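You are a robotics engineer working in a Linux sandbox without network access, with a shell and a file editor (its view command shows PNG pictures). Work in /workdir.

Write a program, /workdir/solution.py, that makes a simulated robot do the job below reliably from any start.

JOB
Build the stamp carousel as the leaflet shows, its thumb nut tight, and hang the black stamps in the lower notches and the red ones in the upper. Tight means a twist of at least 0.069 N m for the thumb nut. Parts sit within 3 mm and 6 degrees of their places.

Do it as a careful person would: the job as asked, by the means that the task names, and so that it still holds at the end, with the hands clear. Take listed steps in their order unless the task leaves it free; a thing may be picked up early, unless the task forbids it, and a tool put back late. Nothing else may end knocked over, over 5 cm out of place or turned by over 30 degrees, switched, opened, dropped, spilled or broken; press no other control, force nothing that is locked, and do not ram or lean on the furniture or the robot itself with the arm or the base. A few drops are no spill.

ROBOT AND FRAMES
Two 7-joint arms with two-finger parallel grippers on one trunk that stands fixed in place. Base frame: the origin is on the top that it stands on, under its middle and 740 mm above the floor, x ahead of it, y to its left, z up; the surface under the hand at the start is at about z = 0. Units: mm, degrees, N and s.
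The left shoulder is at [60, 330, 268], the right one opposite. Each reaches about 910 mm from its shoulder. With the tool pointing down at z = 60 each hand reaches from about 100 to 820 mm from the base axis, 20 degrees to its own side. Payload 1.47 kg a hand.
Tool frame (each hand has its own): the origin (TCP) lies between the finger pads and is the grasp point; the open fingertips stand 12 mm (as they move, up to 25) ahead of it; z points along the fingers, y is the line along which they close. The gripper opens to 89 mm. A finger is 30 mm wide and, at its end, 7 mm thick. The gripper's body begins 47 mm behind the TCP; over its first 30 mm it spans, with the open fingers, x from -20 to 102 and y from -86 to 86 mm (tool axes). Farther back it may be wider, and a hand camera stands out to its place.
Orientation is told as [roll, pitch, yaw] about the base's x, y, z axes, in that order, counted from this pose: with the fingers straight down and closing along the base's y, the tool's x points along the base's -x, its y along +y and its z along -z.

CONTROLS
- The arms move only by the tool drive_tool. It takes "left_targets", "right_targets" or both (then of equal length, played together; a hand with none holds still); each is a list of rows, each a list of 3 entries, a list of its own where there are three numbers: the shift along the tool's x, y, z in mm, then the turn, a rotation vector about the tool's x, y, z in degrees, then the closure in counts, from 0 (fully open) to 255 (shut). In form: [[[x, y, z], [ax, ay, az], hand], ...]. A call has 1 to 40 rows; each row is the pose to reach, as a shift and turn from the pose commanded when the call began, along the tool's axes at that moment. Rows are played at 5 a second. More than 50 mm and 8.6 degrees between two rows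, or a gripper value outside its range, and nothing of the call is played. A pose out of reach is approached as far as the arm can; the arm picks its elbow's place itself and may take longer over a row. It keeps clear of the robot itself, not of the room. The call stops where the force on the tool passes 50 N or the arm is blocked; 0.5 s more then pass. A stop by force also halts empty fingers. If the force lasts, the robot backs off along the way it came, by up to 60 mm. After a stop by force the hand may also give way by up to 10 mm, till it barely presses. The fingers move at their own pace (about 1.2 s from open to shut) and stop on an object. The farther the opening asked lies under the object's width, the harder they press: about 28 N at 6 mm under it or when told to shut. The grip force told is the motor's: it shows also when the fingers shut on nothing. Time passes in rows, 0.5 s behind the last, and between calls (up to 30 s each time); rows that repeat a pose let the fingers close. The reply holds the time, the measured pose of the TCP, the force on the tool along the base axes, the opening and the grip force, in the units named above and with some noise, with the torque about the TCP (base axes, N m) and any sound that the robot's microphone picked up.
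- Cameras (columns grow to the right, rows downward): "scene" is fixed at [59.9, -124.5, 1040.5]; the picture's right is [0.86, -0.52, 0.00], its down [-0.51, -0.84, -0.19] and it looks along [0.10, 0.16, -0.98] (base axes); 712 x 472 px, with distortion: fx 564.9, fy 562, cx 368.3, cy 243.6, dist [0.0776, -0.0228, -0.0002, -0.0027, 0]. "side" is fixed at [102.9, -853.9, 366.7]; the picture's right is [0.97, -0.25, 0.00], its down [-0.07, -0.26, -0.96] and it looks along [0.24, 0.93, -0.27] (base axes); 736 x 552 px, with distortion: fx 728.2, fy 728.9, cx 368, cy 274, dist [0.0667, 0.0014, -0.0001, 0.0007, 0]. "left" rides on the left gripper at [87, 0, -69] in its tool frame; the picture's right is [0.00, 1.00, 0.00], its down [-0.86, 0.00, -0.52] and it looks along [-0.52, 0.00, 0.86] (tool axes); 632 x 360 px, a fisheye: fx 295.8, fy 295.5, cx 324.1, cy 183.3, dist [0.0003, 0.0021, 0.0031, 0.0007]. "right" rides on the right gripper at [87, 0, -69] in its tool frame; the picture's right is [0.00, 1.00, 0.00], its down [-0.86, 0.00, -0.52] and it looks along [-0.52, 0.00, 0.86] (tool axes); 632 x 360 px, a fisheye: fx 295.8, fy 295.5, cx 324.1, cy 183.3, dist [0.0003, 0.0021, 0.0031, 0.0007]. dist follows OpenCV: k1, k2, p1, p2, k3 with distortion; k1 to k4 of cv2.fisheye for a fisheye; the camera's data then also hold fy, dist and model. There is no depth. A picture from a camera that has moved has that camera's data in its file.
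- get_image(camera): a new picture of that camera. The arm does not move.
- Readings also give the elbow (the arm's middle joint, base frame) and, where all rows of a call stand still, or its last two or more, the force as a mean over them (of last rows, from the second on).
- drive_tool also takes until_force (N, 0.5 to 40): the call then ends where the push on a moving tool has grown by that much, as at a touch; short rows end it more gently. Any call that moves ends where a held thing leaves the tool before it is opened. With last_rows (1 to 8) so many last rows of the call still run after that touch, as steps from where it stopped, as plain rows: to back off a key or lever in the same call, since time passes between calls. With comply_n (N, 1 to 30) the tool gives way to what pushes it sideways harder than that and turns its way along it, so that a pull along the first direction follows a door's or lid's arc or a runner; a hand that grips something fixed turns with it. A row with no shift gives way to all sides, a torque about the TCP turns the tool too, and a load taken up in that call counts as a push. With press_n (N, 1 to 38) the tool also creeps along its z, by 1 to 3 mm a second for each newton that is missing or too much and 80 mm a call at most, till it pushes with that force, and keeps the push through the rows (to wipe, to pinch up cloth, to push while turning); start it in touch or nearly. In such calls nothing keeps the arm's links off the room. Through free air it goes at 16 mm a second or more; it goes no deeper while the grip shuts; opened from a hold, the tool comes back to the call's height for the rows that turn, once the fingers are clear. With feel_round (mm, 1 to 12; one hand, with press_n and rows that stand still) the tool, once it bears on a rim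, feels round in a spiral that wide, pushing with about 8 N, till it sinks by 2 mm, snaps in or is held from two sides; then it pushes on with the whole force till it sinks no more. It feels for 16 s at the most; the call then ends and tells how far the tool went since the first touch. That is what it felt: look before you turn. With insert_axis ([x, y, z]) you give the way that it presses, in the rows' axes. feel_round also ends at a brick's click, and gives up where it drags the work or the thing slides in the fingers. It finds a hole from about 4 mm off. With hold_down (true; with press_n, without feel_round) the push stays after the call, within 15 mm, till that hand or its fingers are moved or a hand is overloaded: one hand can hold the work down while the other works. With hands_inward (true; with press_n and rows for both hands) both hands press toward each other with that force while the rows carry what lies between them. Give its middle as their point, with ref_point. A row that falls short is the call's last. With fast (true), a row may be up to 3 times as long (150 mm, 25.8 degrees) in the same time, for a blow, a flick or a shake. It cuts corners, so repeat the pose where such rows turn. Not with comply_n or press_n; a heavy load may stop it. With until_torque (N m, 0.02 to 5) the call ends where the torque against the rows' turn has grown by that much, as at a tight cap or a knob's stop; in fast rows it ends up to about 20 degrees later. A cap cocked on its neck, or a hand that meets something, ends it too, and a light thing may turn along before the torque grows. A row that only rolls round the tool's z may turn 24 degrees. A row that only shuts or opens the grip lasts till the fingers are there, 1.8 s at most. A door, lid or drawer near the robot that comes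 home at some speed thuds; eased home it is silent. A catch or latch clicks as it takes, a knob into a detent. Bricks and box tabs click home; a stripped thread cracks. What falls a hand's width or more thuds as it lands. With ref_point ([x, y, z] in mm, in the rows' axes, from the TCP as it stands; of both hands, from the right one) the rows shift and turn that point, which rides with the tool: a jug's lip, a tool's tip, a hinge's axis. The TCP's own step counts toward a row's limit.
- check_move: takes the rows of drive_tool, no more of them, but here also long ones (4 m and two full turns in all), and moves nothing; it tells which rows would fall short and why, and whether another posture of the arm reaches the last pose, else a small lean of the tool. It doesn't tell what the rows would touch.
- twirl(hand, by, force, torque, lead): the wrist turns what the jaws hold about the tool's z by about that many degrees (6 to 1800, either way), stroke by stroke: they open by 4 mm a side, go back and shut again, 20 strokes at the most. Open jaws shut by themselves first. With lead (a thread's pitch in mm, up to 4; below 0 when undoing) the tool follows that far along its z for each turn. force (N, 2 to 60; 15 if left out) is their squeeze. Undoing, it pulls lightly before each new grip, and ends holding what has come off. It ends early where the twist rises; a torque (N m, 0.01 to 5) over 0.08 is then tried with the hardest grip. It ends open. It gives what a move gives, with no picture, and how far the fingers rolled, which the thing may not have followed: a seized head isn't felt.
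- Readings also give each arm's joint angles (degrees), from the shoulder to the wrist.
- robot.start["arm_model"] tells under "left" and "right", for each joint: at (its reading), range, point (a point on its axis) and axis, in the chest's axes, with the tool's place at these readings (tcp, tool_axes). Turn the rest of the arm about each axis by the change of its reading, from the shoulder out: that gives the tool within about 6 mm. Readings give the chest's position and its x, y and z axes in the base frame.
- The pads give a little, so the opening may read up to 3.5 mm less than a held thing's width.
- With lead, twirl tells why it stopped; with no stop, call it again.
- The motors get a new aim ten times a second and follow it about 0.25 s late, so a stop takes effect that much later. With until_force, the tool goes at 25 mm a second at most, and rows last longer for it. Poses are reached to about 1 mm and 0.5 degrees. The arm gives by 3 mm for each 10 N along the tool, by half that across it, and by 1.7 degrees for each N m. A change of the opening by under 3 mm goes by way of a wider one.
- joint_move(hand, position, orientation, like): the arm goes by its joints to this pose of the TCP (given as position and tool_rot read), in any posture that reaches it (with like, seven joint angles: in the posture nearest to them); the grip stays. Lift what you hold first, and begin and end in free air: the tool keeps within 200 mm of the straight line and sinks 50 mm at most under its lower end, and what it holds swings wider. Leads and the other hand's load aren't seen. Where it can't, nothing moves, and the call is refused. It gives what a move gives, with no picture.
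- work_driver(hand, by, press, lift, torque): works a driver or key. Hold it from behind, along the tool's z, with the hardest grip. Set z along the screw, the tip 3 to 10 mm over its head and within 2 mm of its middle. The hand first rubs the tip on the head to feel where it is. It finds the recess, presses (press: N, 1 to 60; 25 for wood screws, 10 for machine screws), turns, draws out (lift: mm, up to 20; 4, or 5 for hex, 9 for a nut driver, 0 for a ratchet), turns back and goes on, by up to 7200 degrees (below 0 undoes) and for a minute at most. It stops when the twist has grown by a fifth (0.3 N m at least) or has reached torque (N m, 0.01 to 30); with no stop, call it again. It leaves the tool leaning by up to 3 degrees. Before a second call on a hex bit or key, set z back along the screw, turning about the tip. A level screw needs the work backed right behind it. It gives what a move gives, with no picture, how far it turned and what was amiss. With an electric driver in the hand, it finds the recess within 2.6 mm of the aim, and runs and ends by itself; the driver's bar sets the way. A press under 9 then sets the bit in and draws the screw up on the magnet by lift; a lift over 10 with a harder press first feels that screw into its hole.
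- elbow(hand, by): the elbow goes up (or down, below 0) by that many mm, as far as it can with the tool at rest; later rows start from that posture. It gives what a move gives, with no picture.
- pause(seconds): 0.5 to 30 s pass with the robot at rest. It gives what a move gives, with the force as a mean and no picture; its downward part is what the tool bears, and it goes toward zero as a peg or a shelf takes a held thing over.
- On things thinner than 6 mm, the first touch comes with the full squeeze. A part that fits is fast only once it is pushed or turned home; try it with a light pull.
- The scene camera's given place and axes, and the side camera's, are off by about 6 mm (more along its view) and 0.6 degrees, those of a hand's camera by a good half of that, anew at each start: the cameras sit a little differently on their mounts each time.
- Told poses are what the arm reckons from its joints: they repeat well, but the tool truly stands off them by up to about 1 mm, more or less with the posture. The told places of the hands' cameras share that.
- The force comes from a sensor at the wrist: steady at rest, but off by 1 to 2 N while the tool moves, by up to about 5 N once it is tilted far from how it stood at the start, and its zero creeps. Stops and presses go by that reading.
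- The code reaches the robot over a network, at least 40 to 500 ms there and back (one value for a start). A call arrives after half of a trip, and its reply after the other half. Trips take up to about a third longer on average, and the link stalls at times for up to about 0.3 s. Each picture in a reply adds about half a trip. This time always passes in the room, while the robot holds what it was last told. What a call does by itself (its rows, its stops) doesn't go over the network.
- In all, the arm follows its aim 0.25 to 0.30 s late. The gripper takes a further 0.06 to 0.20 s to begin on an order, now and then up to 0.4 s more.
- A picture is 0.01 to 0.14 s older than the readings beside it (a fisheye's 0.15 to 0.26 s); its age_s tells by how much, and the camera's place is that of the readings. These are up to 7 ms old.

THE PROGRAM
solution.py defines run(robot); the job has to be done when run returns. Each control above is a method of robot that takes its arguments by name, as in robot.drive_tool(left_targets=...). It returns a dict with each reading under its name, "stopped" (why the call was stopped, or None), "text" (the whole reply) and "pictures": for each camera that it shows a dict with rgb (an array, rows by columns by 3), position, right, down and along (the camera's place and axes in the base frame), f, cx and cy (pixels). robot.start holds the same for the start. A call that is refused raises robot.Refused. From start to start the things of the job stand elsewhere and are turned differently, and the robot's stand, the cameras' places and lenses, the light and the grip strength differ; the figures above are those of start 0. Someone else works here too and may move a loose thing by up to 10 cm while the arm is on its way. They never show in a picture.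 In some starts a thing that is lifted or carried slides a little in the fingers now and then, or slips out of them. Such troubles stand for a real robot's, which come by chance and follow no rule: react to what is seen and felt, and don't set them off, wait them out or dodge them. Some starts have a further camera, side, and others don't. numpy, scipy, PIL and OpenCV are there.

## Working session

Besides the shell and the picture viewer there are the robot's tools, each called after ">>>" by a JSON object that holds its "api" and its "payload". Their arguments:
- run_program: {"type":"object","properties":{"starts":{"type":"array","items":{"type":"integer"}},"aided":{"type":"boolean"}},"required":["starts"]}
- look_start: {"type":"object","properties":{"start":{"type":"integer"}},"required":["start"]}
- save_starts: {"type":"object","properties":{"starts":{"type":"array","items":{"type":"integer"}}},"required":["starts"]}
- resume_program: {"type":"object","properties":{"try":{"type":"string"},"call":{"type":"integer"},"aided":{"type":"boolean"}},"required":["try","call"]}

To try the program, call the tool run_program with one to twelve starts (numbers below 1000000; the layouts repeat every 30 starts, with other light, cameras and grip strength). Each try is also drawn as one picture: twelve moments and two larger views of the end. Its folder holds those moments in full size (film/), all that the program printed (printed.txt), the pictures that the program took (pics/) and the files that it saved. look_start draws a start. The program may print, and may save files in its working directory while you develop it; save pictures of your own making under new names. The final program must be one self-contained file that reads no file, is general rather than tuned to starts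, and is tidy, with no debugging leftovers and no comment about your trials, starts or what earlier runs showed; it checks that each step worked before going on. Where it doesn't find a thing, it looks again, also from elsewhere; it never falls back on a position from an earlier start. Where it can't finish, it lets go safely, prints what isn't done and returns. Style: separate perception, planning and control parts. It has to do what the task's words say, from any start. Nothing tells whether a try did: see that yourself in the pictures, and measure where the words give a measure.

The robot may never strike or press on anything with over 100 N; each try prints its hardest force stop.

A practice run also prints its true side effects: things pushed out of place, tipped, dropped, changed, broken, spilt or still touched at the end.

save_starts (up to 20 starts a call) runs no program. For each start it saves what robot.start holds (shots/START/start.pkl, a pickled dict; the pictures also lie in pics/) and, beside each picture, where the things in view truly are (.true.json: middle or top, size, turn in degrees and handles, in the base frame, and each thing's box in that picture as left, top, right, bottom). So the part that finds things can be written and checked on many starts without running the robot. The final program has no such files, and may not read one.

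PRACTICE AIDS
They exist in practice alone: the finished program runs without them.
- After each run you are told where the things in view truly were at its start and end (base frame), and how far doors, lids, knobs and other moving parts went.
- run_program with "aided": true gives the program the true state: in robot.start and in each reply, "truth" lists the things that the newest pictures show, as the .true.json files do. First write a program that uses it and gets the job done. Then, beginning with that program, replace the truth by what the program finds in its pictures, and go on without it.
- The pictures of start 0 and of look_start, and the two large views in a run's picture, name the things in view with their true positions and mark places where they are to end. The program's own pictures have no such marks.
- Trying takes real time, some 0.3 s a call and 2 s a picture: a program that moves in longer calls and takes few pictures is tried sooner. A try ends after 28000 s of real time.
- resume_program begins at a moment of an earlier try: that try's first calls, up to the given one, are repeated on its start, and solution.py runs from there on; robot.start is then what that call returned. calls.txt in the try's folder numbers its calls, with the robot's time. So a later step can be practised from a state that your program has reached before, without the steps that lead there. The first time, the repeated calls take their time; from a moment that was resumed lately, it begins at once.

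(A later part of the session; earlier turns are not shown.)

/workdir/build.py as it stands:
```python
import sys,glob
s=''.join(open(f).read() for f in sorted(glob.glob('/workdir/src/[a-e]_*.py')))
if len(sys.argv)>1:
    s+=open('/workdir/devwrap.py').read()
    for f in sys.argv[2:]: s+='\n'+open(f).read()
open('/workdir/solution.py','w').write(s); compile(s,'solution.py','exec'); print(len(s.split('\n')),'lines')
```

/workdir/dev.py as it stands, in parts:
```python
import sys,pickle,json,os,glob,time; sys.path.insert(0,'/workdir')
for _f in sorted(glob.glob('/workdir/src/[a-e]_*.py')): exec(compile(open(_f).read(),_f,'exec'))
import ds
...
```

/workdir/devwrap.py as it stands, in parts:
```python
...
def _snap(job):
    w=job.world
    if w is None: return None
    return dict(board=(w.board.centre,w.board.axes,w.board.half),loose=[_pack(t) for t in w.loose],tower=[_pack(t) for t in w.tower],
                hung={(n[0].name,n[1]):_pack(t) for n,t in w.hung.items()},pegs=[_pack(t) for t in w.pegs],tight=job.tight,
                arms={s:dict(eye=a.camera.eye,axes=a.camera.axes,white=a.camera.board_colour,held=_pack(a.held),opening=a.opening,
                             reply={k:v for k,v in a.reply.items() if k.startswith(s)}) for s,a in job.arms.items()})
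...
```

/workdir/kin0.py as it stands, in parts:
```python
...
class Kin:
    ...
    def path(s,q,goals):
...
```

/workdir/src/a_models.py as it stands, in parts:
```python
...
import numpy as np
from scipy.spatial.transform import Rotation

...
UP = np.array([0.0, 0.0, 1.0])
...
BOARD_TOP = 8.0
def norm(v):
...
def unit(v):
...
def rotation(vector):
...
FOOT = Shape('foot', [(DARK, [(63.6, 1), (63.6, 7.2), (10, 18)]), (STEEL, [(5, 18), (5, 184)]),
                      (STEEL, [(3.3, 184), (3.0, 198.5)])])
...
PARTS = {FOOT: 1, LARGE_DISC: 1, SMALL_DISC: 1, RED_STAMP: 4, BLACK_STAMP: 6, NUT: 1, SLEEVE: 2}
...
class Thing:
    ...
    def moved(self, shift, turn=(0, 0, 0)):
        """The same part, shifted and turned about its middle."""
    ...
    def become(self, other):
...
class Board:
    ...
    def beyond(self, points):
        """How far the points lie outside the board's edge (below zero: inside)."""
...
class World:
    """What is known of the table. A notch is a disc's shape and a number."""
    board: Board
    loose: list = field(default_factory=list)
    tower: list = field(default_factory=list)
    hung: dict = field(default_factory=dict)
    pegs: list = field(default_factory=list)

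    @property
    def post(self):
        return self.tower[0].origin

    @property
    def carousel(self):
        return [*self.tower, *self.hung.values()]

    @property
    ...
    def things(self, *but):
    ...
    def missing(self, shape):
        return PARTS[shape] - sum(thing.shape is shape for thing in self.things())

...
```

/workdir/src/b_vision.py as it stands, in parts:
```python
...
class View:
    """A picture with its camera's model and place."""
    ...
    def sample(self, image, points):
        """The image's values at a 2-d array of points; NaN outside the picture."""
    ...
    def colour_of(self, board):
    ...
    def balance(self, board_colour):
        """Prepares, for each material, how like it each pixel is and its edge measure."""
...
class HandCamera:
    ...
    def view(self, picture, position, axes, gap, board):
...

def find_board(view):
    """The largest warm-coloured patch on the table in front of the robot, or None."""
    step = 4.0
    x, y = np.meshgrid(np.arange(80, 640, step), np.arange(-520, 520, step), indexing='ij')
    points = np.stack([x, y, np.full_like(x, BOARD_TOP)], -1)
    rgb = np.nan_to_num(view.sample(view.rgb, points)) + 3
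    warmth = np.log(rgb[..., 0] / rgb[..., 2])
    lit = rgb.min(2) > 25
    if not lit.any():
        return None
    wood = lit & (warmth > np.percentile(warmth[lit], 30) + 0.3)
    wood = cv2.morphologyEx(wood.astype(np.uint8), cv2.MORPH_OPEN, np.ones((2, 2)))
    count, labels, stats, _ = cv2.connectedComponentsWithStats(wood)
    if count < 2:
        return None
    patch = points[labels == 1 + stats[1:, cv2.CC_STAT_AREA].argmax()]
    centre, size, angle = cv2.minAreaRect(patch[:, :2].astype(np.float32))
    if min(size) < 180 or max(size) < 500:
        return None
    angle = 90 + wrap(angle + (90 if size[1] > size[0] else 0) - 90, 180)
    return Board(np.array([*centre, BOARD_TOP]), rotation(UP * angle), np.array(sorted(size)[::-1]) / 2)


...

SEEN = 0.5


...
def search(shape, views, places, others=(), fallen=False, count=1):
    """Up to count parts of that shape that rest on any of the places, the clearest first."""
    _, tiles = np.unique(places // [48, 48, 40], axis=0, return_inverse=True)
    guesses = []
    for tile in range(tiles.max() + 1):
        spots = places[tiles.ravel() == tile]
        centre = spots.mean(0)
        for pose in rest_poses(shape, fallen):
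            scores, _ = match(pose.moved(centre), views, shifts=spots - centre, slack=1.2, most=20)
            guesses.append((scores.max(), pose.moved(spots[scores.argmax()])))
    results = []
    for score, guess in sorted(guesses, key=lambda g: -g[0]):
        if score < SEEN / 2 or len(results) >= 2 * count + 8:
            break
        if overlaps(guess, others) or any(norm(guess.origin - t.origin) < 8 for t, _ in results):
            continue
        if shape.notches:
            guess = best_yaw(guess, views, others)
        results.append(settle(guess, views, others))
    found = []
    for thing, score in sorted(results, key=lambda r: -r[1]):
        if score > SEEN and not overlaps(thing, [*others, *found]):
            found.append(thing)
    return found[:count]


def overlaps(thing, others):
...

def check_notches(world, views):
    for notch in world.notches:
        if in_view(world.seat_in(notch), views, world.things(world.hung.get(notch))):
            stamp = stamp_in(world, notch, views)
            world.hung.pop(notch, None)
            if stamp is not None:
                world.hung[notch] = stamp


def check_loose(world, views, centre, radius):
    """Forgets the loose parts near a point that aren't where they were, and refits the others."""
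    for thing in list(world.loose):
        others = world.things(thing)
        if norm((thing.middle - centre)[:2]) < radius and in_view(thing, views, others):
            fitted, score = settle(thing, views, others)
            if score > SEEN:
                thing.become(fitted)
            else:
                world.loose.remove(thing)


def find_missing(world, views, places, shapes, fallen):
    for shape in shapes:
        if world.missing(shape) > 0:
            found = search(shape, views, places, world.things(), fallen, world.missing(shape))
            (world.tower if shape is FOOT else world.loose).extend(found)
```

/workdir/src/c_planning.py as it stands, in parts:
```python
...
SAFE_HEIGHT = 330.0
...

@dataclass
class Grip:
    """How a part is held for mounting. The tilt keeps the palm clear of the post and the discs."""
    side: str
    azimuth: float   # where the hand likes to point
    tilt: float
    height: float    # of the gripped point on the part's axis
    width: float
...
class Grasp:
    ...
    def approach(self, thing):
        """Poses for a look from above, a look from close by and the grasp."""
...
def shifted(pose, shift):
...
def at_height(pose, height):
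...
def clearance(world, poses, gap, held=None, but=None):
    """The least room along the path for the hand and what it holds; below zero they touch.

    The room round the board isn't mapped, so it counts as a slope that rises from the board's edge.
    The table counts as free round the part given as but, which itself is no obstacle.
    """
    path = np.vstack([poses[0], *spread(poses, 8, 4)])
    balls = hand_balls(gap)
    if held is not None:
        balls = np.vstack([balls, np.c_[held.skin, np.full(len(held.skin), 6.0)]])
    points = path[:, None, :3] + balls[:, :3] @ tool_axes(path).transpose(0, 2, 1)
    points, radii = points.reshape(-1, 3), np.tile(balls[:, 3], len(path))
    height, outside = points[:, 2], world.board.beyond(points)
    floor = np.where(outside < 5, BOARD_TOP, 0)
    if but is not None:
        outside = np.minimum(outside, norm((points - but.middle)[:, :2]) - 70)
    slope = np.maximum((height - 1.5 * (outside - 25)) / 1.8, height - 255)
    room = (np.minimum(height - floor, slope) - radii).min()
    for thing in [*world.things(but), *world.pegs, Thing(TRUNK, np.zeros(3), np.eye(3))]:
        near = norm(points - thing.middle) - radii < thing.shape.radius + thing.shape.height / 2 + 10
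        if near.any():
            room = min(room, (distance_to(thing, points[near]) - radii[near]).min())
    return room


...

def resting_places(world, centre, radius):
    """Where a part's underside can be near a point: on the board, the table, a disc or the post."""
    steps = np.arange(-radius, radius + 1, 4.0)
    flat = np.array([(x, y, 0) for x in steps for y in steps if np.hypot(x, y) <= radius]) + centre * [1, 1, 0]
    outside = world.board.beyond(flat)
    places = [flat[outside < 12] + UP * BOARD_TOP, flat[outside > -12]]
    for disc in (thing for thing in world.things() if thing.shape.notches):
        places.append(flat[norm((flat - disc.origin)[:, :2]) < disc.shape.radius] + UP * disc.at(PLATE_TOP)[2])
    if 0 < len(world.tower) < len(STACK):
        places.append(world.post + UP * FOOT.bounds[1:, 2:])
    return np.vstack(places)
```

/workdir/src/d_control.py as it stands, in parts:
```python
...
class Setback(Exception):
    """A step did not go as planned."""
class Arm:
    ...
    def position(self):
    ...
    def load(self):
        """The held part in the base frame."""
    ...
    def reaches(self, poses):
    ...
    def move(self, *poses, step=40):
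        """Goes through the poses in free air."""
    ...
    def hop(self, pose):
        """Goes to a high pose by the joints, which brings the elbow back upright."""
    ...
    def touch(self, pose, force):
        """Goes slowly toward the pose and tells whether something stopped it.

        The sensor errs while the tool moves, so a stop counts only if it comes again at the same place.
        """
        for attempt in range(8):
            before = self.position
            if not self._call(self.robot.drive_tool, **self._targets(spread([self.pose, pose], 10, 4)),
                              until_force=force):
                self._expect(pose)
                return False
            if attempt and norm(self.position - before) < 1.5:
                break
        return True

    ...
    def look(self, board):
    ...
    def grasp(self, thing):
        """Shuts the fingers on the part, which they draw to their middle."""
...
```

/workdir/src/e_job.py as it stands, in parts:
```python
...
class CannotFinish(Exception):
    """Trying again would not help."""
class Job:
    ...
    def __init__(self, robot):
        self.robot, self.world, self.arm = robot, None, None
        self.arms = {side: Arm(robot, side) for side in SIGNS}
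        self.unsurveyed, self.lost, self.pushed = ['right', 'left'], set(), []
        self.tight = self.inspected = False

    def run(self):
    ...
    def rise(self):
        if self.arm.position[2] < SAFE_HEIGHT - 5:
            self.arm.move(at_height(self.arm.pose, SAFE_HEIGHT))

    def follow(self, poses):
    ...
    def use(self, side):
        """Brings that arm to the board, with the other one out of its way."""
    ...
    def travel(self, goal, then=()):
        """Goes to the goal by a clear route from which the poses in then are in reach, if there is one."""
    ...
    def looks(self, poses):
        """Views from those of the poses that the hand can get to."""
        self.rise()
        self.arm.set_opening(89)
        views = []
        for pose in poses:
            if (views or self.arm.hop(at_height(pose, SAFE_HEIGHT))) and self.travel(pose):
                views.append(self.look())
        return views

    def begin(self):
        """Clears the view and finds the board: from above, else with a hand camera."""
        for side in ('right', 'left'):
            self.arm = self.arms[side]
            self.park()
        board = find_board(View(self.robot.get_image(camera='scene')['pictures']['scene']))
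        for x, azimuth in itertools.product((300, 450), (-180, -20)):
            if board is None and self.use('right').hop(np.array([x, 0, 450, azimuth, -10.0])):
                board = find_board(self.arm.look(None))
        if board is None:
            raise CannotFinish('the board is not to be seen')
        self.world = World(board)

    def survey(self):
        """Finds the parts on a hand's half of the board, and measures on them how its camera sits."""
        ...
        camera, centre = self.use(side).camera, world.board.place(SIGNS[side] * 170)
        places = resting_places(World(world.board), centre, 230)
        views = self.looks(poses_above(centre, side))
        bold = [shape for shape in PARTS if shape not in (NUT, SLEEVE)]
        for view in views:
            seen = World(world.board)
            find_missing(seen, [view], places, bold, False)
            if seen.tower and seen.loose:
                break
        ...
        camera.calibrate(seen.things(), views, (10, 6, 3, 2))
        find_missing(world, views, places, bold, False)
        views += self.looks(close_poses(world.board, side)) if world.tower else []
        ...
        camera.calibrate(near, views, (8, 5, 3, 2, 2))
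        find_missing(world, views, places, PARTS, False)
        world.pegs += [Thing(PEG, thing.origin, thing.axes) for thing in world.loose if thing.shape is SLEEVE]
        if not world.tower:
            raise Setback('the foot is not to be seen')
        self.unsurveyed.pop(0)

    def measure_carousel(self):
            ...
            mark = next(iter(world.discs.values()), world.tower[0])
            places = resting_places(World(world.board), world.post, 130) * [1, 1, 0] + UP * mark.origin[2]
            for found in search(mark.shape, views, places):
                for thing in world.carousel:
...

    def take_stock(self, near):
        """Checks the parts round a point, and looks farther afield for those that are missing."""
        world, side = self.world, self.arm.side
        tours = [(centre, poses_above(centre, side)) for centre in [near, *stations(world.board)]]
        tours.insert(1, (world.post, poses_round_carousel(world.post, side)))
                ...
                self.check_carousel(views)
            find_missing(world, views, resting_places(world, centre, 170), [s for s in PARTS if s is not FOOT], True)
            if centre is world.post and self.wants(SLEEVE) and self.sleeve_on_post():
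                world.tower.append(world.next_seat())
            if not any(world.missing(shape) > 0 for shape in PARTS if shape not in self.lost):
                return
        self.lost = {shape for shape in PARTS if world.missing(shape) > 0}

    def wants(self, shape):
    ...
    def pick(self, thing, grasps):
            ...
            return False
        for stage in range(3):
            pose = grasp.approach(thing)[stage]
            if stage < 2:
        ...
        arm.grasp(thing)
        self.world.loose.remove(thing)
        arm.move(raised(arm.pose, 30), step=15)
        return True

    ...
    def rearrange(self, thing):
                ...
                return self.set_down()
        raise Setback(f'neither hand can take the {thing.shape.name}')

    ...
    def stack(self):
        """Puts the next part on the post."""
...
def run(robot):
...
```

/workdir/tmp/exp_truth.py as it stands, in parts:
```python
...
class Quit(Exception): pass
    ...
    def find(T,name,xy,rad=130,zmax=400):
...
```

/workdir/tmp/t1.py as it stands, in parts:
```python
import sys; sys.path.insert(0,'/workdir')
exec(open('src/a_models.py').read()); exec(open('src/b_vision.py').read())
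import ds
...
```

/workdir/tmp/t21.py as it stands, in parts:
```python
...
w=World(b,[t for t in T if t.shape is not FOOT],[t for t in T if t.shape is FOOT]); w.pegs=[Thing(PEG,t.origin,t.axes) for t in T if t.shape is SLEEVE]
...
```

```bash
cd /workdir && cat > tmp/ed.py <<'E'
def sub(f,old,new,count=1):
    p='/workdir/src/'+f; s=open(p).read()
    assert s.count(old)>=1,(f,old[:60]); assert count!=1 or s.count(old)==1,('many',f,old[:60])
    open(p,'w').write(s.replace(old,new))
A,B,C,D,J='a_models.py','b_vision.py','c_planning.py','d_control.py','e_job.py'
E
cat > tmp/e1.py <<'E'
from ed import *
sub(A,'''@dataclass
class Board:
    """The wooden board that the parts stand on; its first axis runs along its length."""
    centre: np.ndarray
    axes: np.ndarray
    half: np.ndarray
''','''MAP_STEP = 4.0
MAP = np.mgrid[-100:800:MAP_STEP, -700:700:MAP_STEP, 0:1][..., 0].transpose(1, 2, 0)


@dataclass
class Board:
    """The wooden board that the parts stand on; its first axis runs along its length."""
    centre: np.ndarray
    axes: np.ndarray
    half: np.ndarray
    verge: np.ndarray = None   # for each point of the map, how far it is outside the bare table

    def off_table(self, points):
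        """How far the points lie outside the bare table round the board (below zero: inside)."""
        cells = ((points - MAP[0, 0])[:, :2] / MAP_STEP).round().astype(int)
        return self.verge[tuple(cells.clip(0, np.subtract(self.verge.shape, 1)).T)]
''')
sub(A,'''    pegs: list = field(default_factory=list)
''','''    pegs: list = field(default_factory=list)
    letdowns: list = field(default_factory=list)   # where a part seemed to be but could not be taken
''')
sub(B,'''def find_board(view):
    """The largest warm-coloured patch on the table in front of the robot, or None."""
    step = 4.0
    x, y = np.meshgrid(np.arange(80, 640, step), np.arange(-520, 520, step), indexing='ij')
    points = np.stack([x, y, np.full_like(x, BOARD_TOP)], -1)
    rgb = np.nan_to_num(view.sample(view.rgb, points)) + 3
    warmth = np.log(rgb[..., 0] / rgb[..., 2])
    lit = rgb.min(2) > 25
''','''def find_board(view):
    """The largest warm-coloured patch on the table in front of the robot, or None."""
    points = MAP + UP * BOARD_TOP
    rgb = np.nan_to_num(view.sample(view.rgb, points)) + 3
    warmth = np.log(rgb[..., 0] / rgb[..., 2])
    lit = (rgb.min(2) > 25) & (abs(points[..., :2] - [360, 0]) < [280, 520]).all(2)
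''')
sub(B,'''    return Board(np.array([*centre, BOARD_TOP]), rotation(UP * angle), np.array(sorted(size)[::-1]) / 2)
''','''    board = Board(np.array([*centre, BOARD_TOP]), rotation(UP * angle), np.array(sorted(size)[::-1]) / 2)
    bare = bare_table(view, board)
    board.verge = MAP_STEP * (distance_transform_edt(~bare) - distance_transform_edt(bare))
    return board


def bare_table(view, board):
    """Which points of the map are on the board, or on the table round it with nothing on it."""
    red, green, blue = np.log(view.sample(cv2.GaussianBlur(view.rgb, (0, 0), 1), MAP) + 3).transpose(2, 0, 1)
    colour, outside = np.dstack([green, red - blue, red - green]), board.beyond(MAP)
    change = colour - np.nanmedian(colour[(outside > 12) & (outside < 30)], 0)
    like = ((change > [-0.9, -0.06, -0.06]) & (change < [0.3, 0.06, 0.06])).all(2)
    patches, _ = label(binary_opening(binary_closing(like | (outside < 15)), np.ones((9, 9))))
    return binary_erosion(patches == np.median(patches[outside < 0])) | (outside < 25)
''')
sub(A,'''from scipy.spatial''','''from scipy.ndimage import binary_closing, binary_erosion, binary_opening, distance_transform_edt, label
from scipy.spatial''')
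sub(B,'SEEN = 0.5\n','SEEN, SURE = 0.5, 0.62\n')
sub(B,'''    """Up to count parts of that shape that rest on any of the places, the clearest first."""''','''    """Parts of that shape that seem to rest on any of the places, each with how well it shows."""''')
sub(B,'''    found = []
    for thing, score in sorted(results, key=lambda r: -r[1]):
        if score > SEEN and not overlaps(thing, [*others, *found]):
            found.append(thing)
    return found[:count]
''','''    return sorted((result for result in results if result[1] > SEEN), key=lambda result: -result[1])
''')
sub(B,'''            if score > SEEN:
                thing.become(fitted)''','''            if score - distrust(world, fitted) > SEEN:
                thing.become(fitted)''')
sub(B,'''def find_missing(world, views, places, shapes, fallen):
    for shape in shapes:
        if world.missing(shape) > 0:
            found = search(shape, views, places, world.things(), fallen, world.missing(shape))
            (world.tower if shape is FOOT else world.loose).extend(found)
''','''def distrust(world, thing):
    return 0.08 * sum(old.shape is thing.shape and norm(old.middle - thing.middle) < 15 for old in world.letdowns)


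def adopt(world, finds, bar):
    """Takes the clearest finds for the parts that are missing."""
    for thing, score in sorted(finds, key=lambda find: distrust(world, find[0]) - find[1]):
        if score - distrust(world, thing) > bar and world.missing(thing.shape) and not overlaps(thing, world.things()):
            (world.tower if thing.shape is FOOT else world.loose).append(thing)


def find_missing(world, views, places, shapes, bar, fallen=False):
    """Adopts the missing parts that show better than the bar; returns the fainter finds too."""
    finds = []
    for shape in shapes:
        if world.missing(shape):
            finds += search(shape, views, places, world.things(), fallen, world.missing(shape))
            adopt(world, finds, bar)
    return finds
''')
sub(A,'''return PARTS[shape] - sum(thing.shape is shape for thing in self.things())''','''return max(PARTS[shape] - sum(thing.shape is shape for thing in self.things()), 0)''')
sub(C,'''    The room round the board isn't mapped, so it counts as a slope that rises from the board's edge.
    The table counts as free round the part given as but, which itself is no obstacle.
''','''    Whatever stands round the bare table counts as a steep slope. The part given as but is no obstacle.
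''')
sub(C,'''    height, outside = points[:, 2], world.board.beyond(points)
    floor = np.where(outside < 5, BOARD_TOP, 0)
    if but is not None:
        outside = np.minimum(outside, norm((points - but.middle)[:, :2]) - 70)
    slope = np.maximum((height - 1.5 * (outside - 25)) / 1.8, height - 255)
''','''    height = points[:, 2]
    floor = np.where(world.board.beyond(points) < 5, BOARD_TOP, 0)
    slope = np.maximum((height - 1.5 * world.board.off_table(points)) / 1.8, height - 255)
''')
sub(C,'''def resting_places(world, centre, radius):
    """Where a part's underside can be near a point: on the board, the table, a disc or the post."""
    steps = np.arange(-radius, radius + 1, 4.0)
    flat = np.array([(x, y, 0) for x in steps for y in steps if np.hypot(x, y) <= radius]) + centre * [1, 1, 0]
    outside = world.board.beyond(flat)
    places = [flat[outside < 12] + UP * BOARD_TOP, flat[outside > -12]]
''','''def places_near(centre, radius):
    return MAP[norm((MAP - centre)[..., :2]) < radius]


def resting_places(world, centre, radius):
    """Where a part's underside can be near a point: on the board, the bare table, a disc or the post."""
    flat = places_near(centre, radius)
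    outside = world.board.beyond(flat)
    places = [flat[outside < 8] + UP * BOARD_TOP, flat[(outside > -8) & (world.board.off_table(flat) < 5)]]
''')
sub(J,'''        if self.arm.position[2] < SAFE_HEIGHT - 5:
            self.arm.move(at_height(self.arm.pose, SAFE_HEIGHT))
''','''        """Lifts the hand over everything; a stretched arm draws in as it rises."""
        arm = self.arm
        if arm.position[2] < SAFE_HEIGHT - 5:
            top, inward = at_height(arm.pose, SAFE_HEIGHT), unit((arm.chain.points[0] - arm.position) * [1, 1, 0])
            arm.move(top if arm.reaches([top]) else shifted(top, 80 * inward))
''')
sub(J,'''            if (views or self.arm.hop(at_height(pose, SAFE_HEIGHT))) and self.travel(pose):''','''            high = at_height(pose, SAFE_HEIGHT)
            if (views or self.arm.hop(high)) and self.travel(pose, [high]):''')
sub(J,'''        board = find_board(View(self.robot.get_image(camera='scene')['pictures']['scene']))
        for x, azimuth in itertools.product((300, 450), (-180, -20)):
            if board is None and self.use('right').hop(np.array([x, 0, 450, azimuth, -10.0])):
                board = find_board(self.arm.look(None))
        if board is None:
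            raise CannotFinish('the board is not to be seen')
        self.world = World(board)
''','''        self.overview = View(self.robot.get_image(camera='scene')['pictures']['scene'])
        for x, azimuth in itertools.product((300, 450), (-180, -20)):
            if find_board(self.overview) is None and self.use('right').hop(np.array([x, 0, 450, azimuth, -10.0])):
                self.overview = self.arm.look(None)
        self.world = World(find_board(self.overview))
        if self.world.board is None:
            raise CannotFinish('the board is not to be seen')
''')
sub(J,'''        self.robot, self.world, self.arm = robot, None, None''','''        self.robot, self.world, self.arm, self.overview = robot, None, None, None''')
sub(J,'''        places = resting_places(World(world.board), centre, 230)
''','''        places = places_near(centre, 230) + UP * BOARD_TOP
        places = places[world.board.beyond(places) < 15]
''')
sub(J,"find_missing(seen, [view], places, bold, False)","find_missing(seen, [view], places, bold, SEEN)")
sub(J,"find_missing(world, views, places, bold, False)","find_missing(world, views, places, bold, SEEN)")
sub(J,'''        find_missing(world, views, places, PARTS, False)
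''','''        find_missing(world, views, places, PARTS, SURE)
''')
sub(J,'''            raise Setback('the foot is not to be seen')
''','''            raise Setback('the foot is not to be seen')
        align_board(world, self.overview)
''')
sub(B,'''def check_notches(''','''def align_board(world, view):
    """Moves the board by as much as the view that it was found in is off at the foot."""
    view.balance(view.colour_of(world.board))
    for foot, _ in search(FOOT, [view], world.post + np.mgrid[-28:29:4, -28:29:4, 0:1].reshape(3, -1).T)[:1]:
        view.eye = view.eye + world.post - foot.origin
        world.board = find_board(view) or world.board


def check_notches(''')
sub(J,'''            places = resting_places(World(world.board), world.post, 130) * [1, 1, 0] + UP * mark.origin[2]
            for found in search(mark.shape, views, places):''','''            for found, _ in search(mark.shape, views, places_near(world.post, 130) + UP * mark.origin[2]):''')
sub(J,'''        world, side = self.world, self.arm.side
        tours =''','''        world, side, finds = self.world, self.arm.side, []
        tours =''')
sub(J,'''            find_missing(world, views, resting_places(world, centre, 170), [s for s in PARTS if s is not FOOT], True)
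''','''            finds += find_missing(world, views, resting_places(world, centre, 170), PARTS, SURE, fallen=True)
''')
sub(J,'''            if not any(world.missing(shape) > 0 for shape in PARTS if shape not in self.lost):
                return
        self.lost = {shape for shape in PARTS if world.missing(shape) > 0}
''','''            if not any(world.missing(shape) for shape in PARTS if shape not in self.lost):
                return
        adopt(world, finds, SEEN)
        self.lost = {shape for shape in PARTS if world.missing(shape)}
''')
sub(J,'''        for stage in range(3):
            pose = grasp.approach(thing)[stage]''','''        self.world.letdowns.append(thing.moved(0))
        for stage in range(3):
            pose = grasp.approach(thing)[stage]''')
sub(J,'''        self.world.loose.remove(thing)
''','''        self.world.loose.remove(thing)
        self.world.letdowns.pop()
''')
sub(J,'''        raise Setback(f'neither hand''','''        self.world.letdowns.append(thing.moved(0))
        raise Setback(f'neither hand''')
sub(D,'for attempt in range(8):','for attempt in range(5):')
E
cd tmp && python3 e1.py && cd .. && sed -i 's/board=(w.board.centre,w.board.axes,w.board.half)/board=(w.board.centre,w.board.axes,w.board.half,w.board.verge)/' devwrap.py && cat tmp/t21.py
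```

```text
import sys; sys.path.insert(0,"."); from dev import *
f='runs/022_start1'; r=ds.run(f); T=things(r[0]['truth']); b=board_of(f)
w=World(b,[t for t in T if t.shape is not FOOT],[t for t in T if t.shape is FOOT]); w.pegs=[Thing(PEG,t.origin,t.axes) for t in T if t.shape is SLEEVE]
for t in w.loose:
    if t.shape.notches: t.axes=rotation(UP*180)@t.axes
print(w.post, b.centre, azimuth_of(b.axes[:,0]))
for s in SIGNS:
    print(s,[round(clearance(w,[p],89),1) for p in close_poses(b,s)+poses_above(b.place(SIGNS[s]*170),s)])
def take(th):
    t0=time.time(); G=list(clear_grasps(w,th,mounting_grasps(th))); g=G[0]; p=g.pose(th); w.loose.remove(th)
    print(th.shape.name,th.origin-w.post,'grasps',[int(x.azimuth) for x in G][:8],len(G),f'{time.time()-t0:.1f}s')
    return th.within(p[:3],tool_axes(p)),raised(p,30)
for sh in STACK:
    th=min((t for t in w.loose if t.shape is sh),key=lambda t:norm(t.origin-w.post)); held,p=take(th); seat=w.next_seat()
    P=list(poses_on_post(w,held,notch_yaw(w))); q=P[0]; t0=time.time(); R=next(routes(w,p,over_post(q,seat.origin,sh),GRIPS[sh].width,held))
    print('   post',[int(x[3]) for x in P][:8],q,'clear',round(clearance(w,[raised(q,100),q],GRIPS[sh].opening),1),'route',len(R),R[0][2].round(),f'{time.time()-t0:.1f}s')
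    w.tower.append(held.carried(q[:3],tool_axes(q)))
while len(w.hung)<10:
    n=min([n for n in w.notches if n not in w.hung],key=lambda n:(n[0] is SMALL_DISC,len(in_the_way(w,n)))); sh=STAMPS_OF[n[0]]; B=in_the_way(w,n)
    if B and B[0].shape is not sh:
        th=B[0]; g=next(clear_grasps(w,th,moving_grasps(th,'right'))); p=g.pose(th); w.loose.remove(th); held=th.within(p[:3],tool_axes(p))
        q=next(resting_poses(w,held,'right',p)); R=next(routes(w,raised(p,30),raised(q,40),24,held)); th=held.carried(q[:3],tool_axes(q)); w.loose.append(th); print('aside',g,q,th.origin,len(R),R[0][2]); continue
    th=B[0] if B else min((t for t in w.loose if t.shape is sh),key=lambda t:norm(t.origin-w.post)); held,p=take(th)
    P=list(poses_at_notch(w,held,n,p[3])); t0=time.time(); R=next(routes(w,p,P[0][0],24,held))
    print('   notch',n[1],round(w.seat_in(n).yaw),[int(x[0][3]) for x in P],'clear',round(clearance(w,P[0],40),1),'route',len(R),R[0][2].round(),f'{time.time()-t0:.1f}s'); w.hung[n]=w.seat_in(n)
print([round(clearance(w,[p],89),1) for p in poses_round_carousel(w.post,'right')])
```

```bash
cd /workdir && export OMP_NUM_THREADS=1 && python3 tmp/t21.py | cut -c1-170 && cat > tmp/t25.py <<'E'
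import sys; sys.path.insert(0,"."); from dev import *
ims=[]
for f in ds.FOLDERS:
    R=ds.run(f); v=View(ds.load(R[0]['file'])); t0=time.time(); w=World(find_board(v)); T=things(R[0]['truth'])
    w.tower=[t for t in T if t.shape is FOOT]; align_board(w,v); b=w.board
    print(f[5:],(b.centre-w.post)@b.axes,b.half,round(time.time()-t0,1),(b.verge<0).mean().round(2))
E
python3 tmp/t25.py; python3 build.py dev
```

```text
[298. -14.   8.] [310.2  -13.35   8.  ] 88.66777801513672
left [np.float64(93.7), np.float64(115.0), np.float64(94.6), np.float64(230.1), np.float64(214.6), np.float64(230.0)]
right [np.float64(94.2), np.float64(115.0), np.float64(92.5), np.float64(237.9), np.float64(221.7), np.float64(237.8)]
sleeve [ 91. 104.   0.] grasps [250, 235, 265, 220, 280, 295, 310, 325] 17 0.1s
   post [250, 235, 265, 220, 280, 205, 295, 190] [301.16  -5.31  80.91 250.    40.  ] clear 9.3 route 5 306.0 0.0s
large disc [ 38. 245.   0.] grasps [240, 225, 255, 210, 270, 195, 285, 180] 23 0.1s
   post [239, 299, 179, 119, 59, 0] [300.05 -10.49 125.54 239.67  35.  ] clear 5.5 route 5 264.0 0.0s
sleeve [-91. 307.   0.] grasps [220, 205, 295, 190, 310, 175, 325, 160] 22 0.0s
   post [250, 235, 265, 220, 280, 205, 295, 190] [301.16  -5.31 163.91 250.    40.  ] clear 14.5 route 5 306.0 0.0s
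small disc [-69. 131.   0.] grasps [255, 240, 270, 285, 300, 315, 330, 165] 13 0.1s
   post [254, 164, 74, -15] [298.41 -12.49 204.93 254.67   5.  ] clear 15.0 route 5 260.0 0.0s
thumb nut [-92. 237.   0.] grasps [-215, -230, -200, -245, -185, -260, -170, -275] 26 0.1s
   post [-110, -125, -95, -140, -80, -155, -65, -170] [ 298.  -14.  238. -110.   -0.] clear 24.6 route 5 276.0 0.0s
black stamp [  73. -126.    0.] grasps [-180, -195, -165, -210, -150, -225, -135, -240] 24 0.1s
   notch 0 89 [-91, -106, -76, -121, -61] clear 2.9 route 12 135.0 0.0s
black stamp [ -77. -124.    0.] grasps [-180, -195, -165, -210, -150, -225, -240, -255] 24 0.1s
   notch 1 149 [-31, -46, -16, -61, -1] clear 2.9 route 10 165.0 0.1s
black stamp [  -3. -185.    0.] grasps [-180, -195, -165, -210, -150, -225, -135, -240] 27 0.1s
   notch 2 -151 [28, 13, -316, 43, -1, -301, 58] clear 2.9 route 9 135.0 0.1s
black stamp [  71. -246.    0.] grasps [-180, -195, -165, -210, -150, -225, -135, -240] 27 0.1s
   notch 4 -31 [-211, -226, -196, -241, -181] clear 2.9 route 5 135.0 0.0s
black stamp [ -79. -244.    0.] grasps [-180, -195, -165, -210, -150, -225, -135, -240] 27 0.1s
   notch 5 29 [-151, -166, -136, -181, -121] clear 2.9 route 12 165.0 0.1s
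aside Grasp(azimuth=np.int64(-220), tilt=np.float64(15.0), pad=(np.float64(4.114285714285714), np.float64(16.528780367382165))) [ 382.73 -187.25   81.03 -220.     15.  ] 
black stamp [  -5. -305.    0.] grasps [-180, -195, -165, -210, -150, -225, -135, -240] 27 0.1s
   notch 3 -91 [-271, -286, -256, -301, 58, -241] clear 2.9 route 5 165.0 0.0s
red stamp [  84.5  -173.06    0.  ] grasps [-180, -195, -165, -210, -150, -225, -135, -240] 27 0.1s
   notch 0 89 [-91, -106, -76, -121, -61] clear 2.9 route 13 218.0 0.0s
red stamp [ -78. -184.    0.] grasps [-180, -195, -165, -210, -150, -225, -135, -240] 27 0.1s
   notch 1 179 [-1, -16, 13, -31, 28] clear 2.9 route 5 218.0 0.0s
red stamp [  -4. -245.    0.] grasps [-180, -195, -165, -210, -150, -225, -135, -240] 27 0.1s
   notch 2 -91 [-271, -286, -256, -301, 58, -241] clear 2.9 route 5 218.0 0.0s
red stamp [ -80. -304.    0.] grasps [-180, -195, -165, -210, -150, -225, -135, -240] 27 0.1s
   notch 3 -1 [-181, -196, -166, -211, -151] clear 2.9 route 5 218.0 0.0s
[np.float64(117.6), np.float64(41.2), np.float64(117.6)]
022_start1 [ 2.76 -3.67  0.  ] [347.38 131.3 ] 0.2 0.39
022_start5 [ 5. -3.  0.] [342. 130.] 0.2 0.48
022_start6 [ 3. -3.  0.] [348. 132.] 0.2 0.52
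022_start7 [ 5. -3.  0.] [342. 130.] 0.2 0.52
022_start8 [ 3.33 -4.76  0.  ] [343.61 129.57] 0.2 0.48
022_start9 [ 4.74 -4.02  0.  ] [345.65 130.12] 0.2 0.41
022_start10 [ 5.06 -4.11  0.  ] [346.33 130.48] 0.2 0.59
022_start11 [ 5. -4.  0.] [342. 128.] 0.2 0.41
022_start12 [ 3.77 -3.93  0.  ] [350.6  133.03] 0.2 0.49
022_start13 [ 2.45 -3.84  0.  ] [348.94 131.38] 0.2 0.4
022_start22 [ 3.2  -3.48  0.  ] [344.84 129.08] 0.2 0.55
022_start29 [ 2.93 -3.6   0.  ] [342.64 129.56] 0.2 0.45
1832 lines
```

>>> {"api": "run_program", "payload": {"starts": [7,13,1,6], "aided": true}}

```text
start 7: the program ran to its end; ended at 1099 s after 731 calls; force stops 0; side effects: none; picture: runs/024_start7/film.png
truly, at the start (base frame, mm): carousel foot middle [315.0, -19.0, 107.0], turned -90.0 degrees; spacer sleeve middle [405.0, 86.0, 41.0], turned -90.0 degrees; large notched disc middle [351.0, 226.0, 17.0], turned -90.0 degrees; black rubber stamp middle [239.0, -143.0, 41.0], turned -90.0 degrees; black rubber stamp middle [239.0, -263.0, 41.0], turned -90.0 degrees; black rubber stamp middle [314.0, -204.0, 41.0], turned -90.0 degrees; black rubber stamp middle [314.0, -324.0, 41.0], turned -90.0 degrees; black rubber stamp middle [389.0, -144.0, 41.0], turned -90.0 degrees; black rubber stamp middle [389.0, -264.0, 41.0], turned -90.0 degrees; spacer sleeve middle [221.0, 287.0, 41.0], turned -90.0 degrees; small notched disc middle [245.0, 111.0, 17.0], turned -90.0 degrees; red rubber stamp middle [239.0, -203.0, 41.0], turned -90.0 degrees; red rubber stamp middle [239.0, -323.0, 41.0], turned -90.0 degrees; red rubber stamp middle [314.0, -144.0, 41.0], turned -90.0 degrees; red rubber stamp middle [314.0, -264.0, 41.0], turned -90.0 degrees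; thumb nut middle [221.0, 217.0, 26.0], turned -90.0 degrees
truly, at the end (base frame, mm): carousel foot middle [315.0, -18.0, 107.0], turned -91.0 degrees; spacer sleeve middle [315.0, -18.0, 58.0], turned -89.0 degrees; large notched disc middle [315.0, -19.0, 100.0], turned -95.0 degrees; black rubber stamp middle [378.0, 10.0, 82.0], turned -65.0 degrees; black rubber stamp middle [253.0, -47.0, 82.0], turned 115.0 degrees; black rubber stamp middle [259.0, 21.0, 82.0], turned 54.0 degrees; black rubber stamp middle [309.0, -87.0, 82.0], turned 174.0 degrees; black rubber stamp middle [322.0, 50.0, 82.0], turned -6.0 degrees; black rubber stamp middle [371.0, -58.0, 82.0], turned -126.0 degrees; spacer sleeve middle [315.0, -18.0, 141.0], turned -77.0 degrees; small notched disc middle [315.0, -19.0, 183.0], turned -94.0 degrees; red rubber stamp middle [317.0, 19.0, 165.0], turned -4.0 degrees; red rubber stamp middle [311.0, -57.0, 165.0], turned 175.0 degrees; red rubber stamp middle [353.0, -22.0, 165.0], turned -94.0 degrees; red rubber stamp middle [278.0, -15.0, 165.0], turned 86.0 degrees; thumb nut middle [315.0, -18.0, 209.0], turned 169.0 degrees
sim 1099.2 real 1290 cpu 46 calls 731; setbacks: [] The carousel is built and all ten stamps hang.

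start 13: the program ran to its end; ended at 1650 s after 987 calls; force stops 0; side effects: none; picture: runs/024_start13/film.png
truly, at the start (base frame, mm): carousel foot middle [280.0, -21.0, 107.0], turned -88.0 degrees; spacer sleeve middle [367.0, 86.0, 41.0], turned -88.0 degrees; large notched disc middle [308.0, 225.0, 17.0], turned -88.0 degrees; black rubber stamp middle [209.0, -149.0, 41.0], turned -88.0 degrees; black rubber stamp middle [213.0, -269.0, 41.0], turned -88.0 degrees; black rubber stamp middle [286.0, -206.0, 41.0], turned -88.0 degrees; black rubber stamp middle [289.0, -326.0, 41.0], turned -88.0 degrees; black rubber stamp middle [359.0, -144.0, 41.0], turned -88.0 degrees; black rubber stamp middle [362.0, -264.0, 41.0], turned -88.0 degrees; spacer sleeve middle [176.0, 281.0, 41.0], turned -88.0 degrees; small notched disc middle [206.0, 106.0, 17.0], turned -88.0 degrees; red rubber stamp middle [211.0, -209.0, 41.0], turned -88.0 degrees; red rubber stamp middle [214.0, -328.0, 41.0], turned -88.0 degrees; red rubber stamp middle [284.0, -146.0, 41.0], turned -88.0 degrees; red rubber stamp middle [287.0, -266.0, 41.0], turned -88.0 degrees; thumb nut middle [178.0, 211.0, 26.0], turned -88.0 degrees
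truly, at the end (base frame, mm): carousel foot middle [280.0, -22.0, 107.0], turned -89.0 degrees; spacer sleeve middle [279.0, -22.0, 58.0], turned -89.0 degrees; large notched disc middle [279.0, -22.0, 100.0], turned -93.0 degrees; black rubber stamp middle [340.0, 8.0, 82.0], turned -61.0 degrees; black rubber stamp middle [219.0, -53.0, 82.0], turned 134.0 degrees; black rubber stamp middle [222.0, 14.0, 82.0], turned 58.0 degrees; black rubber stamp middle [298.0, -211.0, 23.0], turned -156.0 degrees; black rubber stamp middle [283.0, 47.0, 82.0], turned -2.0 degrees; black rubber stamp middle [338.0, -59.0, 82.0], turned -122.0 degrees; spacer sleeve middle [280.0, -22.0, 141.0], turned -59.0 degrees; small notched disc middle [280.0, -22.0, 183.0], turned -88.0 degrees; red rubber stamp middle [211.0, -209.0, 41.0], turned -88.0 degrees; red rubber stamp middle [214.0, -329.0, 41.0], turned -88.0 degrees; red rubber stamp middle [376.0, -190.0, 41.0], turned -90.0 degrees; red rubber stamp middle [288.0, -266.0, 41.0], turned -88.0 degrees; thumb nut middle [280.0, -22.0, 209.0], turned 167.0 degrees
sim 1650.3 real 1692 cpu 59 calls 987; setbacks: ['the black stamp slipped out of the f', 'neither hand can take the black stam', 'neither hand can take the black stam', 'neither hand can take the black stam', 'neither hand can take the black stam', 'neither hand can take the black stam'] Not done: 1 black stamp(s) not hung; 4 red stamp(s) not hung.

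start 1: the program ran to its end; ended at 1490 s after 939 calls; force stops 0; side effects: none; picture: runs/024_start1/film.png
truly, at the start (base frame, mm): carousel foot middle [298.0, -14.0, 107.0], turned -91.0 degrees; spacer sleeve middle [389.0, 90.0, 41.0], turned -91.0 degrees; large notched disc middle [336.0, 231.0, 17.0], turned -91.0 degrees; black rubber stamp middle [221.0, -138.0, 41.0], turned -91.0 degrees; black rubber stamp middle [219.0, -258.0, 41.0], turned -91.0 degrees; black rubber stamp middle [295.0, -199.0, 41.0], turned -91.0 degrees; black rubber stamp middle [293.0, -319.0, 41.0], turned -91.0 degrees; black rubber stamp middle [371.0, -140.0, 41.0], turned -91.0 degrees; black rubber stamp middle [369.0, -260.0, 41.0], turned -91.0 degrees; spacer sleeve middle [207.0, 293.0, 41.0], turned -91.0 degrees; small notched disc middle [229.0, 117.0, 17.0], turned -91.0 degrees; red rubber stamp middle [220.0, -198.0, 41.0], turned -91.0 degrees; red rubber stamp middle [218.0, -318.0, 41.0], turned -91.0 degrees; red rubber stamp middle [296.0, -139.0, 41.0], turned -91.0 degrees; red rubber stamp middle [294.0, -259.0, 41.0], turned -91.0 degrees; thumb nut middle [206.0, 223.0, 26.0], turned -91.0 degrees
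truly, at the end (base frame, mm): carousel foot middle [298.0, -13.0, 107.0], turned -90.0 degrees; spacer sleeve middle [298.0, -13.0, 58.0], turned -88.0 degrees; large notched disc middle [298.0, -13.0, 100.0], turned -91.0 degrees; black rubber stamp middle [357.0, 20.0, 82.0], turned -62.0 degrees; black rubber stamp middle [237.0, -47.0, 82.0], turned 118.0 degrees; black rubber stamp middle [240.0, 23.0, 82.0], turned 58.0 degrees; black rubber stamp middle [296.0, -82.0, 82.0], turned 178.0 degrees; black rubber stamp middle [299.0, 56.0, 82.0], turned -2.0 degrees; black rubber stamp middle [357.0, -48.0, 82.0], turned -122.0 degrees; spacer sleeve middle [299.0, -13.0, 141.0], turned -61.0 degrees; small notched disc middle [298.0, -13.0, 183.0], turned -91.0 degrees; red rubber stamp middle [298.0, 25.0, 165.0], turned -2.0 degrees; red rubber stamp middle [298.0, -50.0, 165.0], turned 178.0 degrees; red rubber stamp middle [335.0, -15.0, 165.0], turned -93.0 degrees; red rubber stamp middle [261.0, -13.0, 165.0], turned 88.0 degrees; thumb nut middle [298.0, -13.0, 209.0], turned 165.0 degrees
sim 1489.5 real 1728 cpu 53 calls 939; setbacks: ['the thumb nut slipped out of the fin'] Not done: 1 black stamp(s) not hung.

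start 6: the program ran to its end; ended at 1134 s after 784 calls; force stops 0; side effects: none; picture: runs/024_start6/film.png
truly, at the start (base frame, mm): carousel foot middle [297.0, -15.0, 107.0], turned -90.0 degrees; spacer sleeve middle [388.0, 89.0, 41.0], turned -90.0 degrees; large notched disc middle [334.0, 229.0, 17.0], turned -90.0 degrees; black rubber stamp middle [222.0, -140.0, 41.0], turned -90.0 degrees; black rubber stamp middle [221.0, -260.0, 41.0], turned -90.0 degrees; black rubber stamp middle [297.0, -200.0, 41.0], turned -90.0 degrees; black rubber stamp middle [296.0, -320.0, 41.0], turned -90.0 degrees; black rubber stamp middle [372.0, -141.0, 41.0], turned -90.0 degrees; black rubber stamp middle [371.0, -261.0, 41.0], turned -90.0 degrees; spacer sleeve middle [204.0, 290.0, 41.0], turned -90.0 degrees; small notched disc middle [228.0, 115.0, 17.0], turned -90.0 degrees; red rubber stamp middle [222.0, -200.0, 41.0], turned -90.0 degrees; red rubber stamp middle [221.0, -320.0, 41.0], turned -90.0 degrees; red rubber stamp middle [297.0, -140.0, 41.0], turned -90.0 degrees; red rubber stamp middle [296.0, -260.0, 41.0], turned -90.0 degrees; thumb nut middle [203.0, 220.0, 26.0], turned -90.0 degrees
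truly, at the end (base frame, mm): carousel foot middle [298.0, -15.0, 107.0], turned -93.0 degrees; spacer sleeve middle [298.0, -16.0, 58.0], turned -91.0 degrees; large notched disc middle [298.0, -16.0, 100.0], turned -93.0 degrees; black rubber stamp middle [360.0, 15.0, 82.0], turned -63.0 degrees; black rubber stamp middle [237.0, -46.0, 82.0], turned 116.0 degrees; black rubber stamp middle [302.0, 53.0, 82.0], turned -4.0 degrees; black rubber stamp middle [293.0, -85.0, 82.0], turned 176.0 degrees; black rubber stamp middle [356.0, -53.0, 82.0], turned -124.0 degrees; black rubber stamp middle [242.0, 22.0, 82.0], turned 56.0 degrees; spacer sleeve middle [298.0, -15.0, 141.0], turned -79.0 degrees; small notched disc middle [298.0, -15.0, 183.0], turned -94.0 degrees; red rubber stamp middle [302.0, 21.0, 165.0], turned -4.0 degrees; red rubber stamp middle [295.0, -53.0, 165.0], turned 177.0 degrees; red rubber stamp middle [336.0, -19.0, 165.0], turned -94.0 degrees; red rubber stamp middle [262.0, -13.0, 165.0], turned 86.0 degrees; thumb nut middle [298.0, -15.0, 209.0], turned 163.0 degrees
sim 1133.9 real 1397 cpu 46 calls 784; setbacks: [] The carousel is built and all ten stamps hang.
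```

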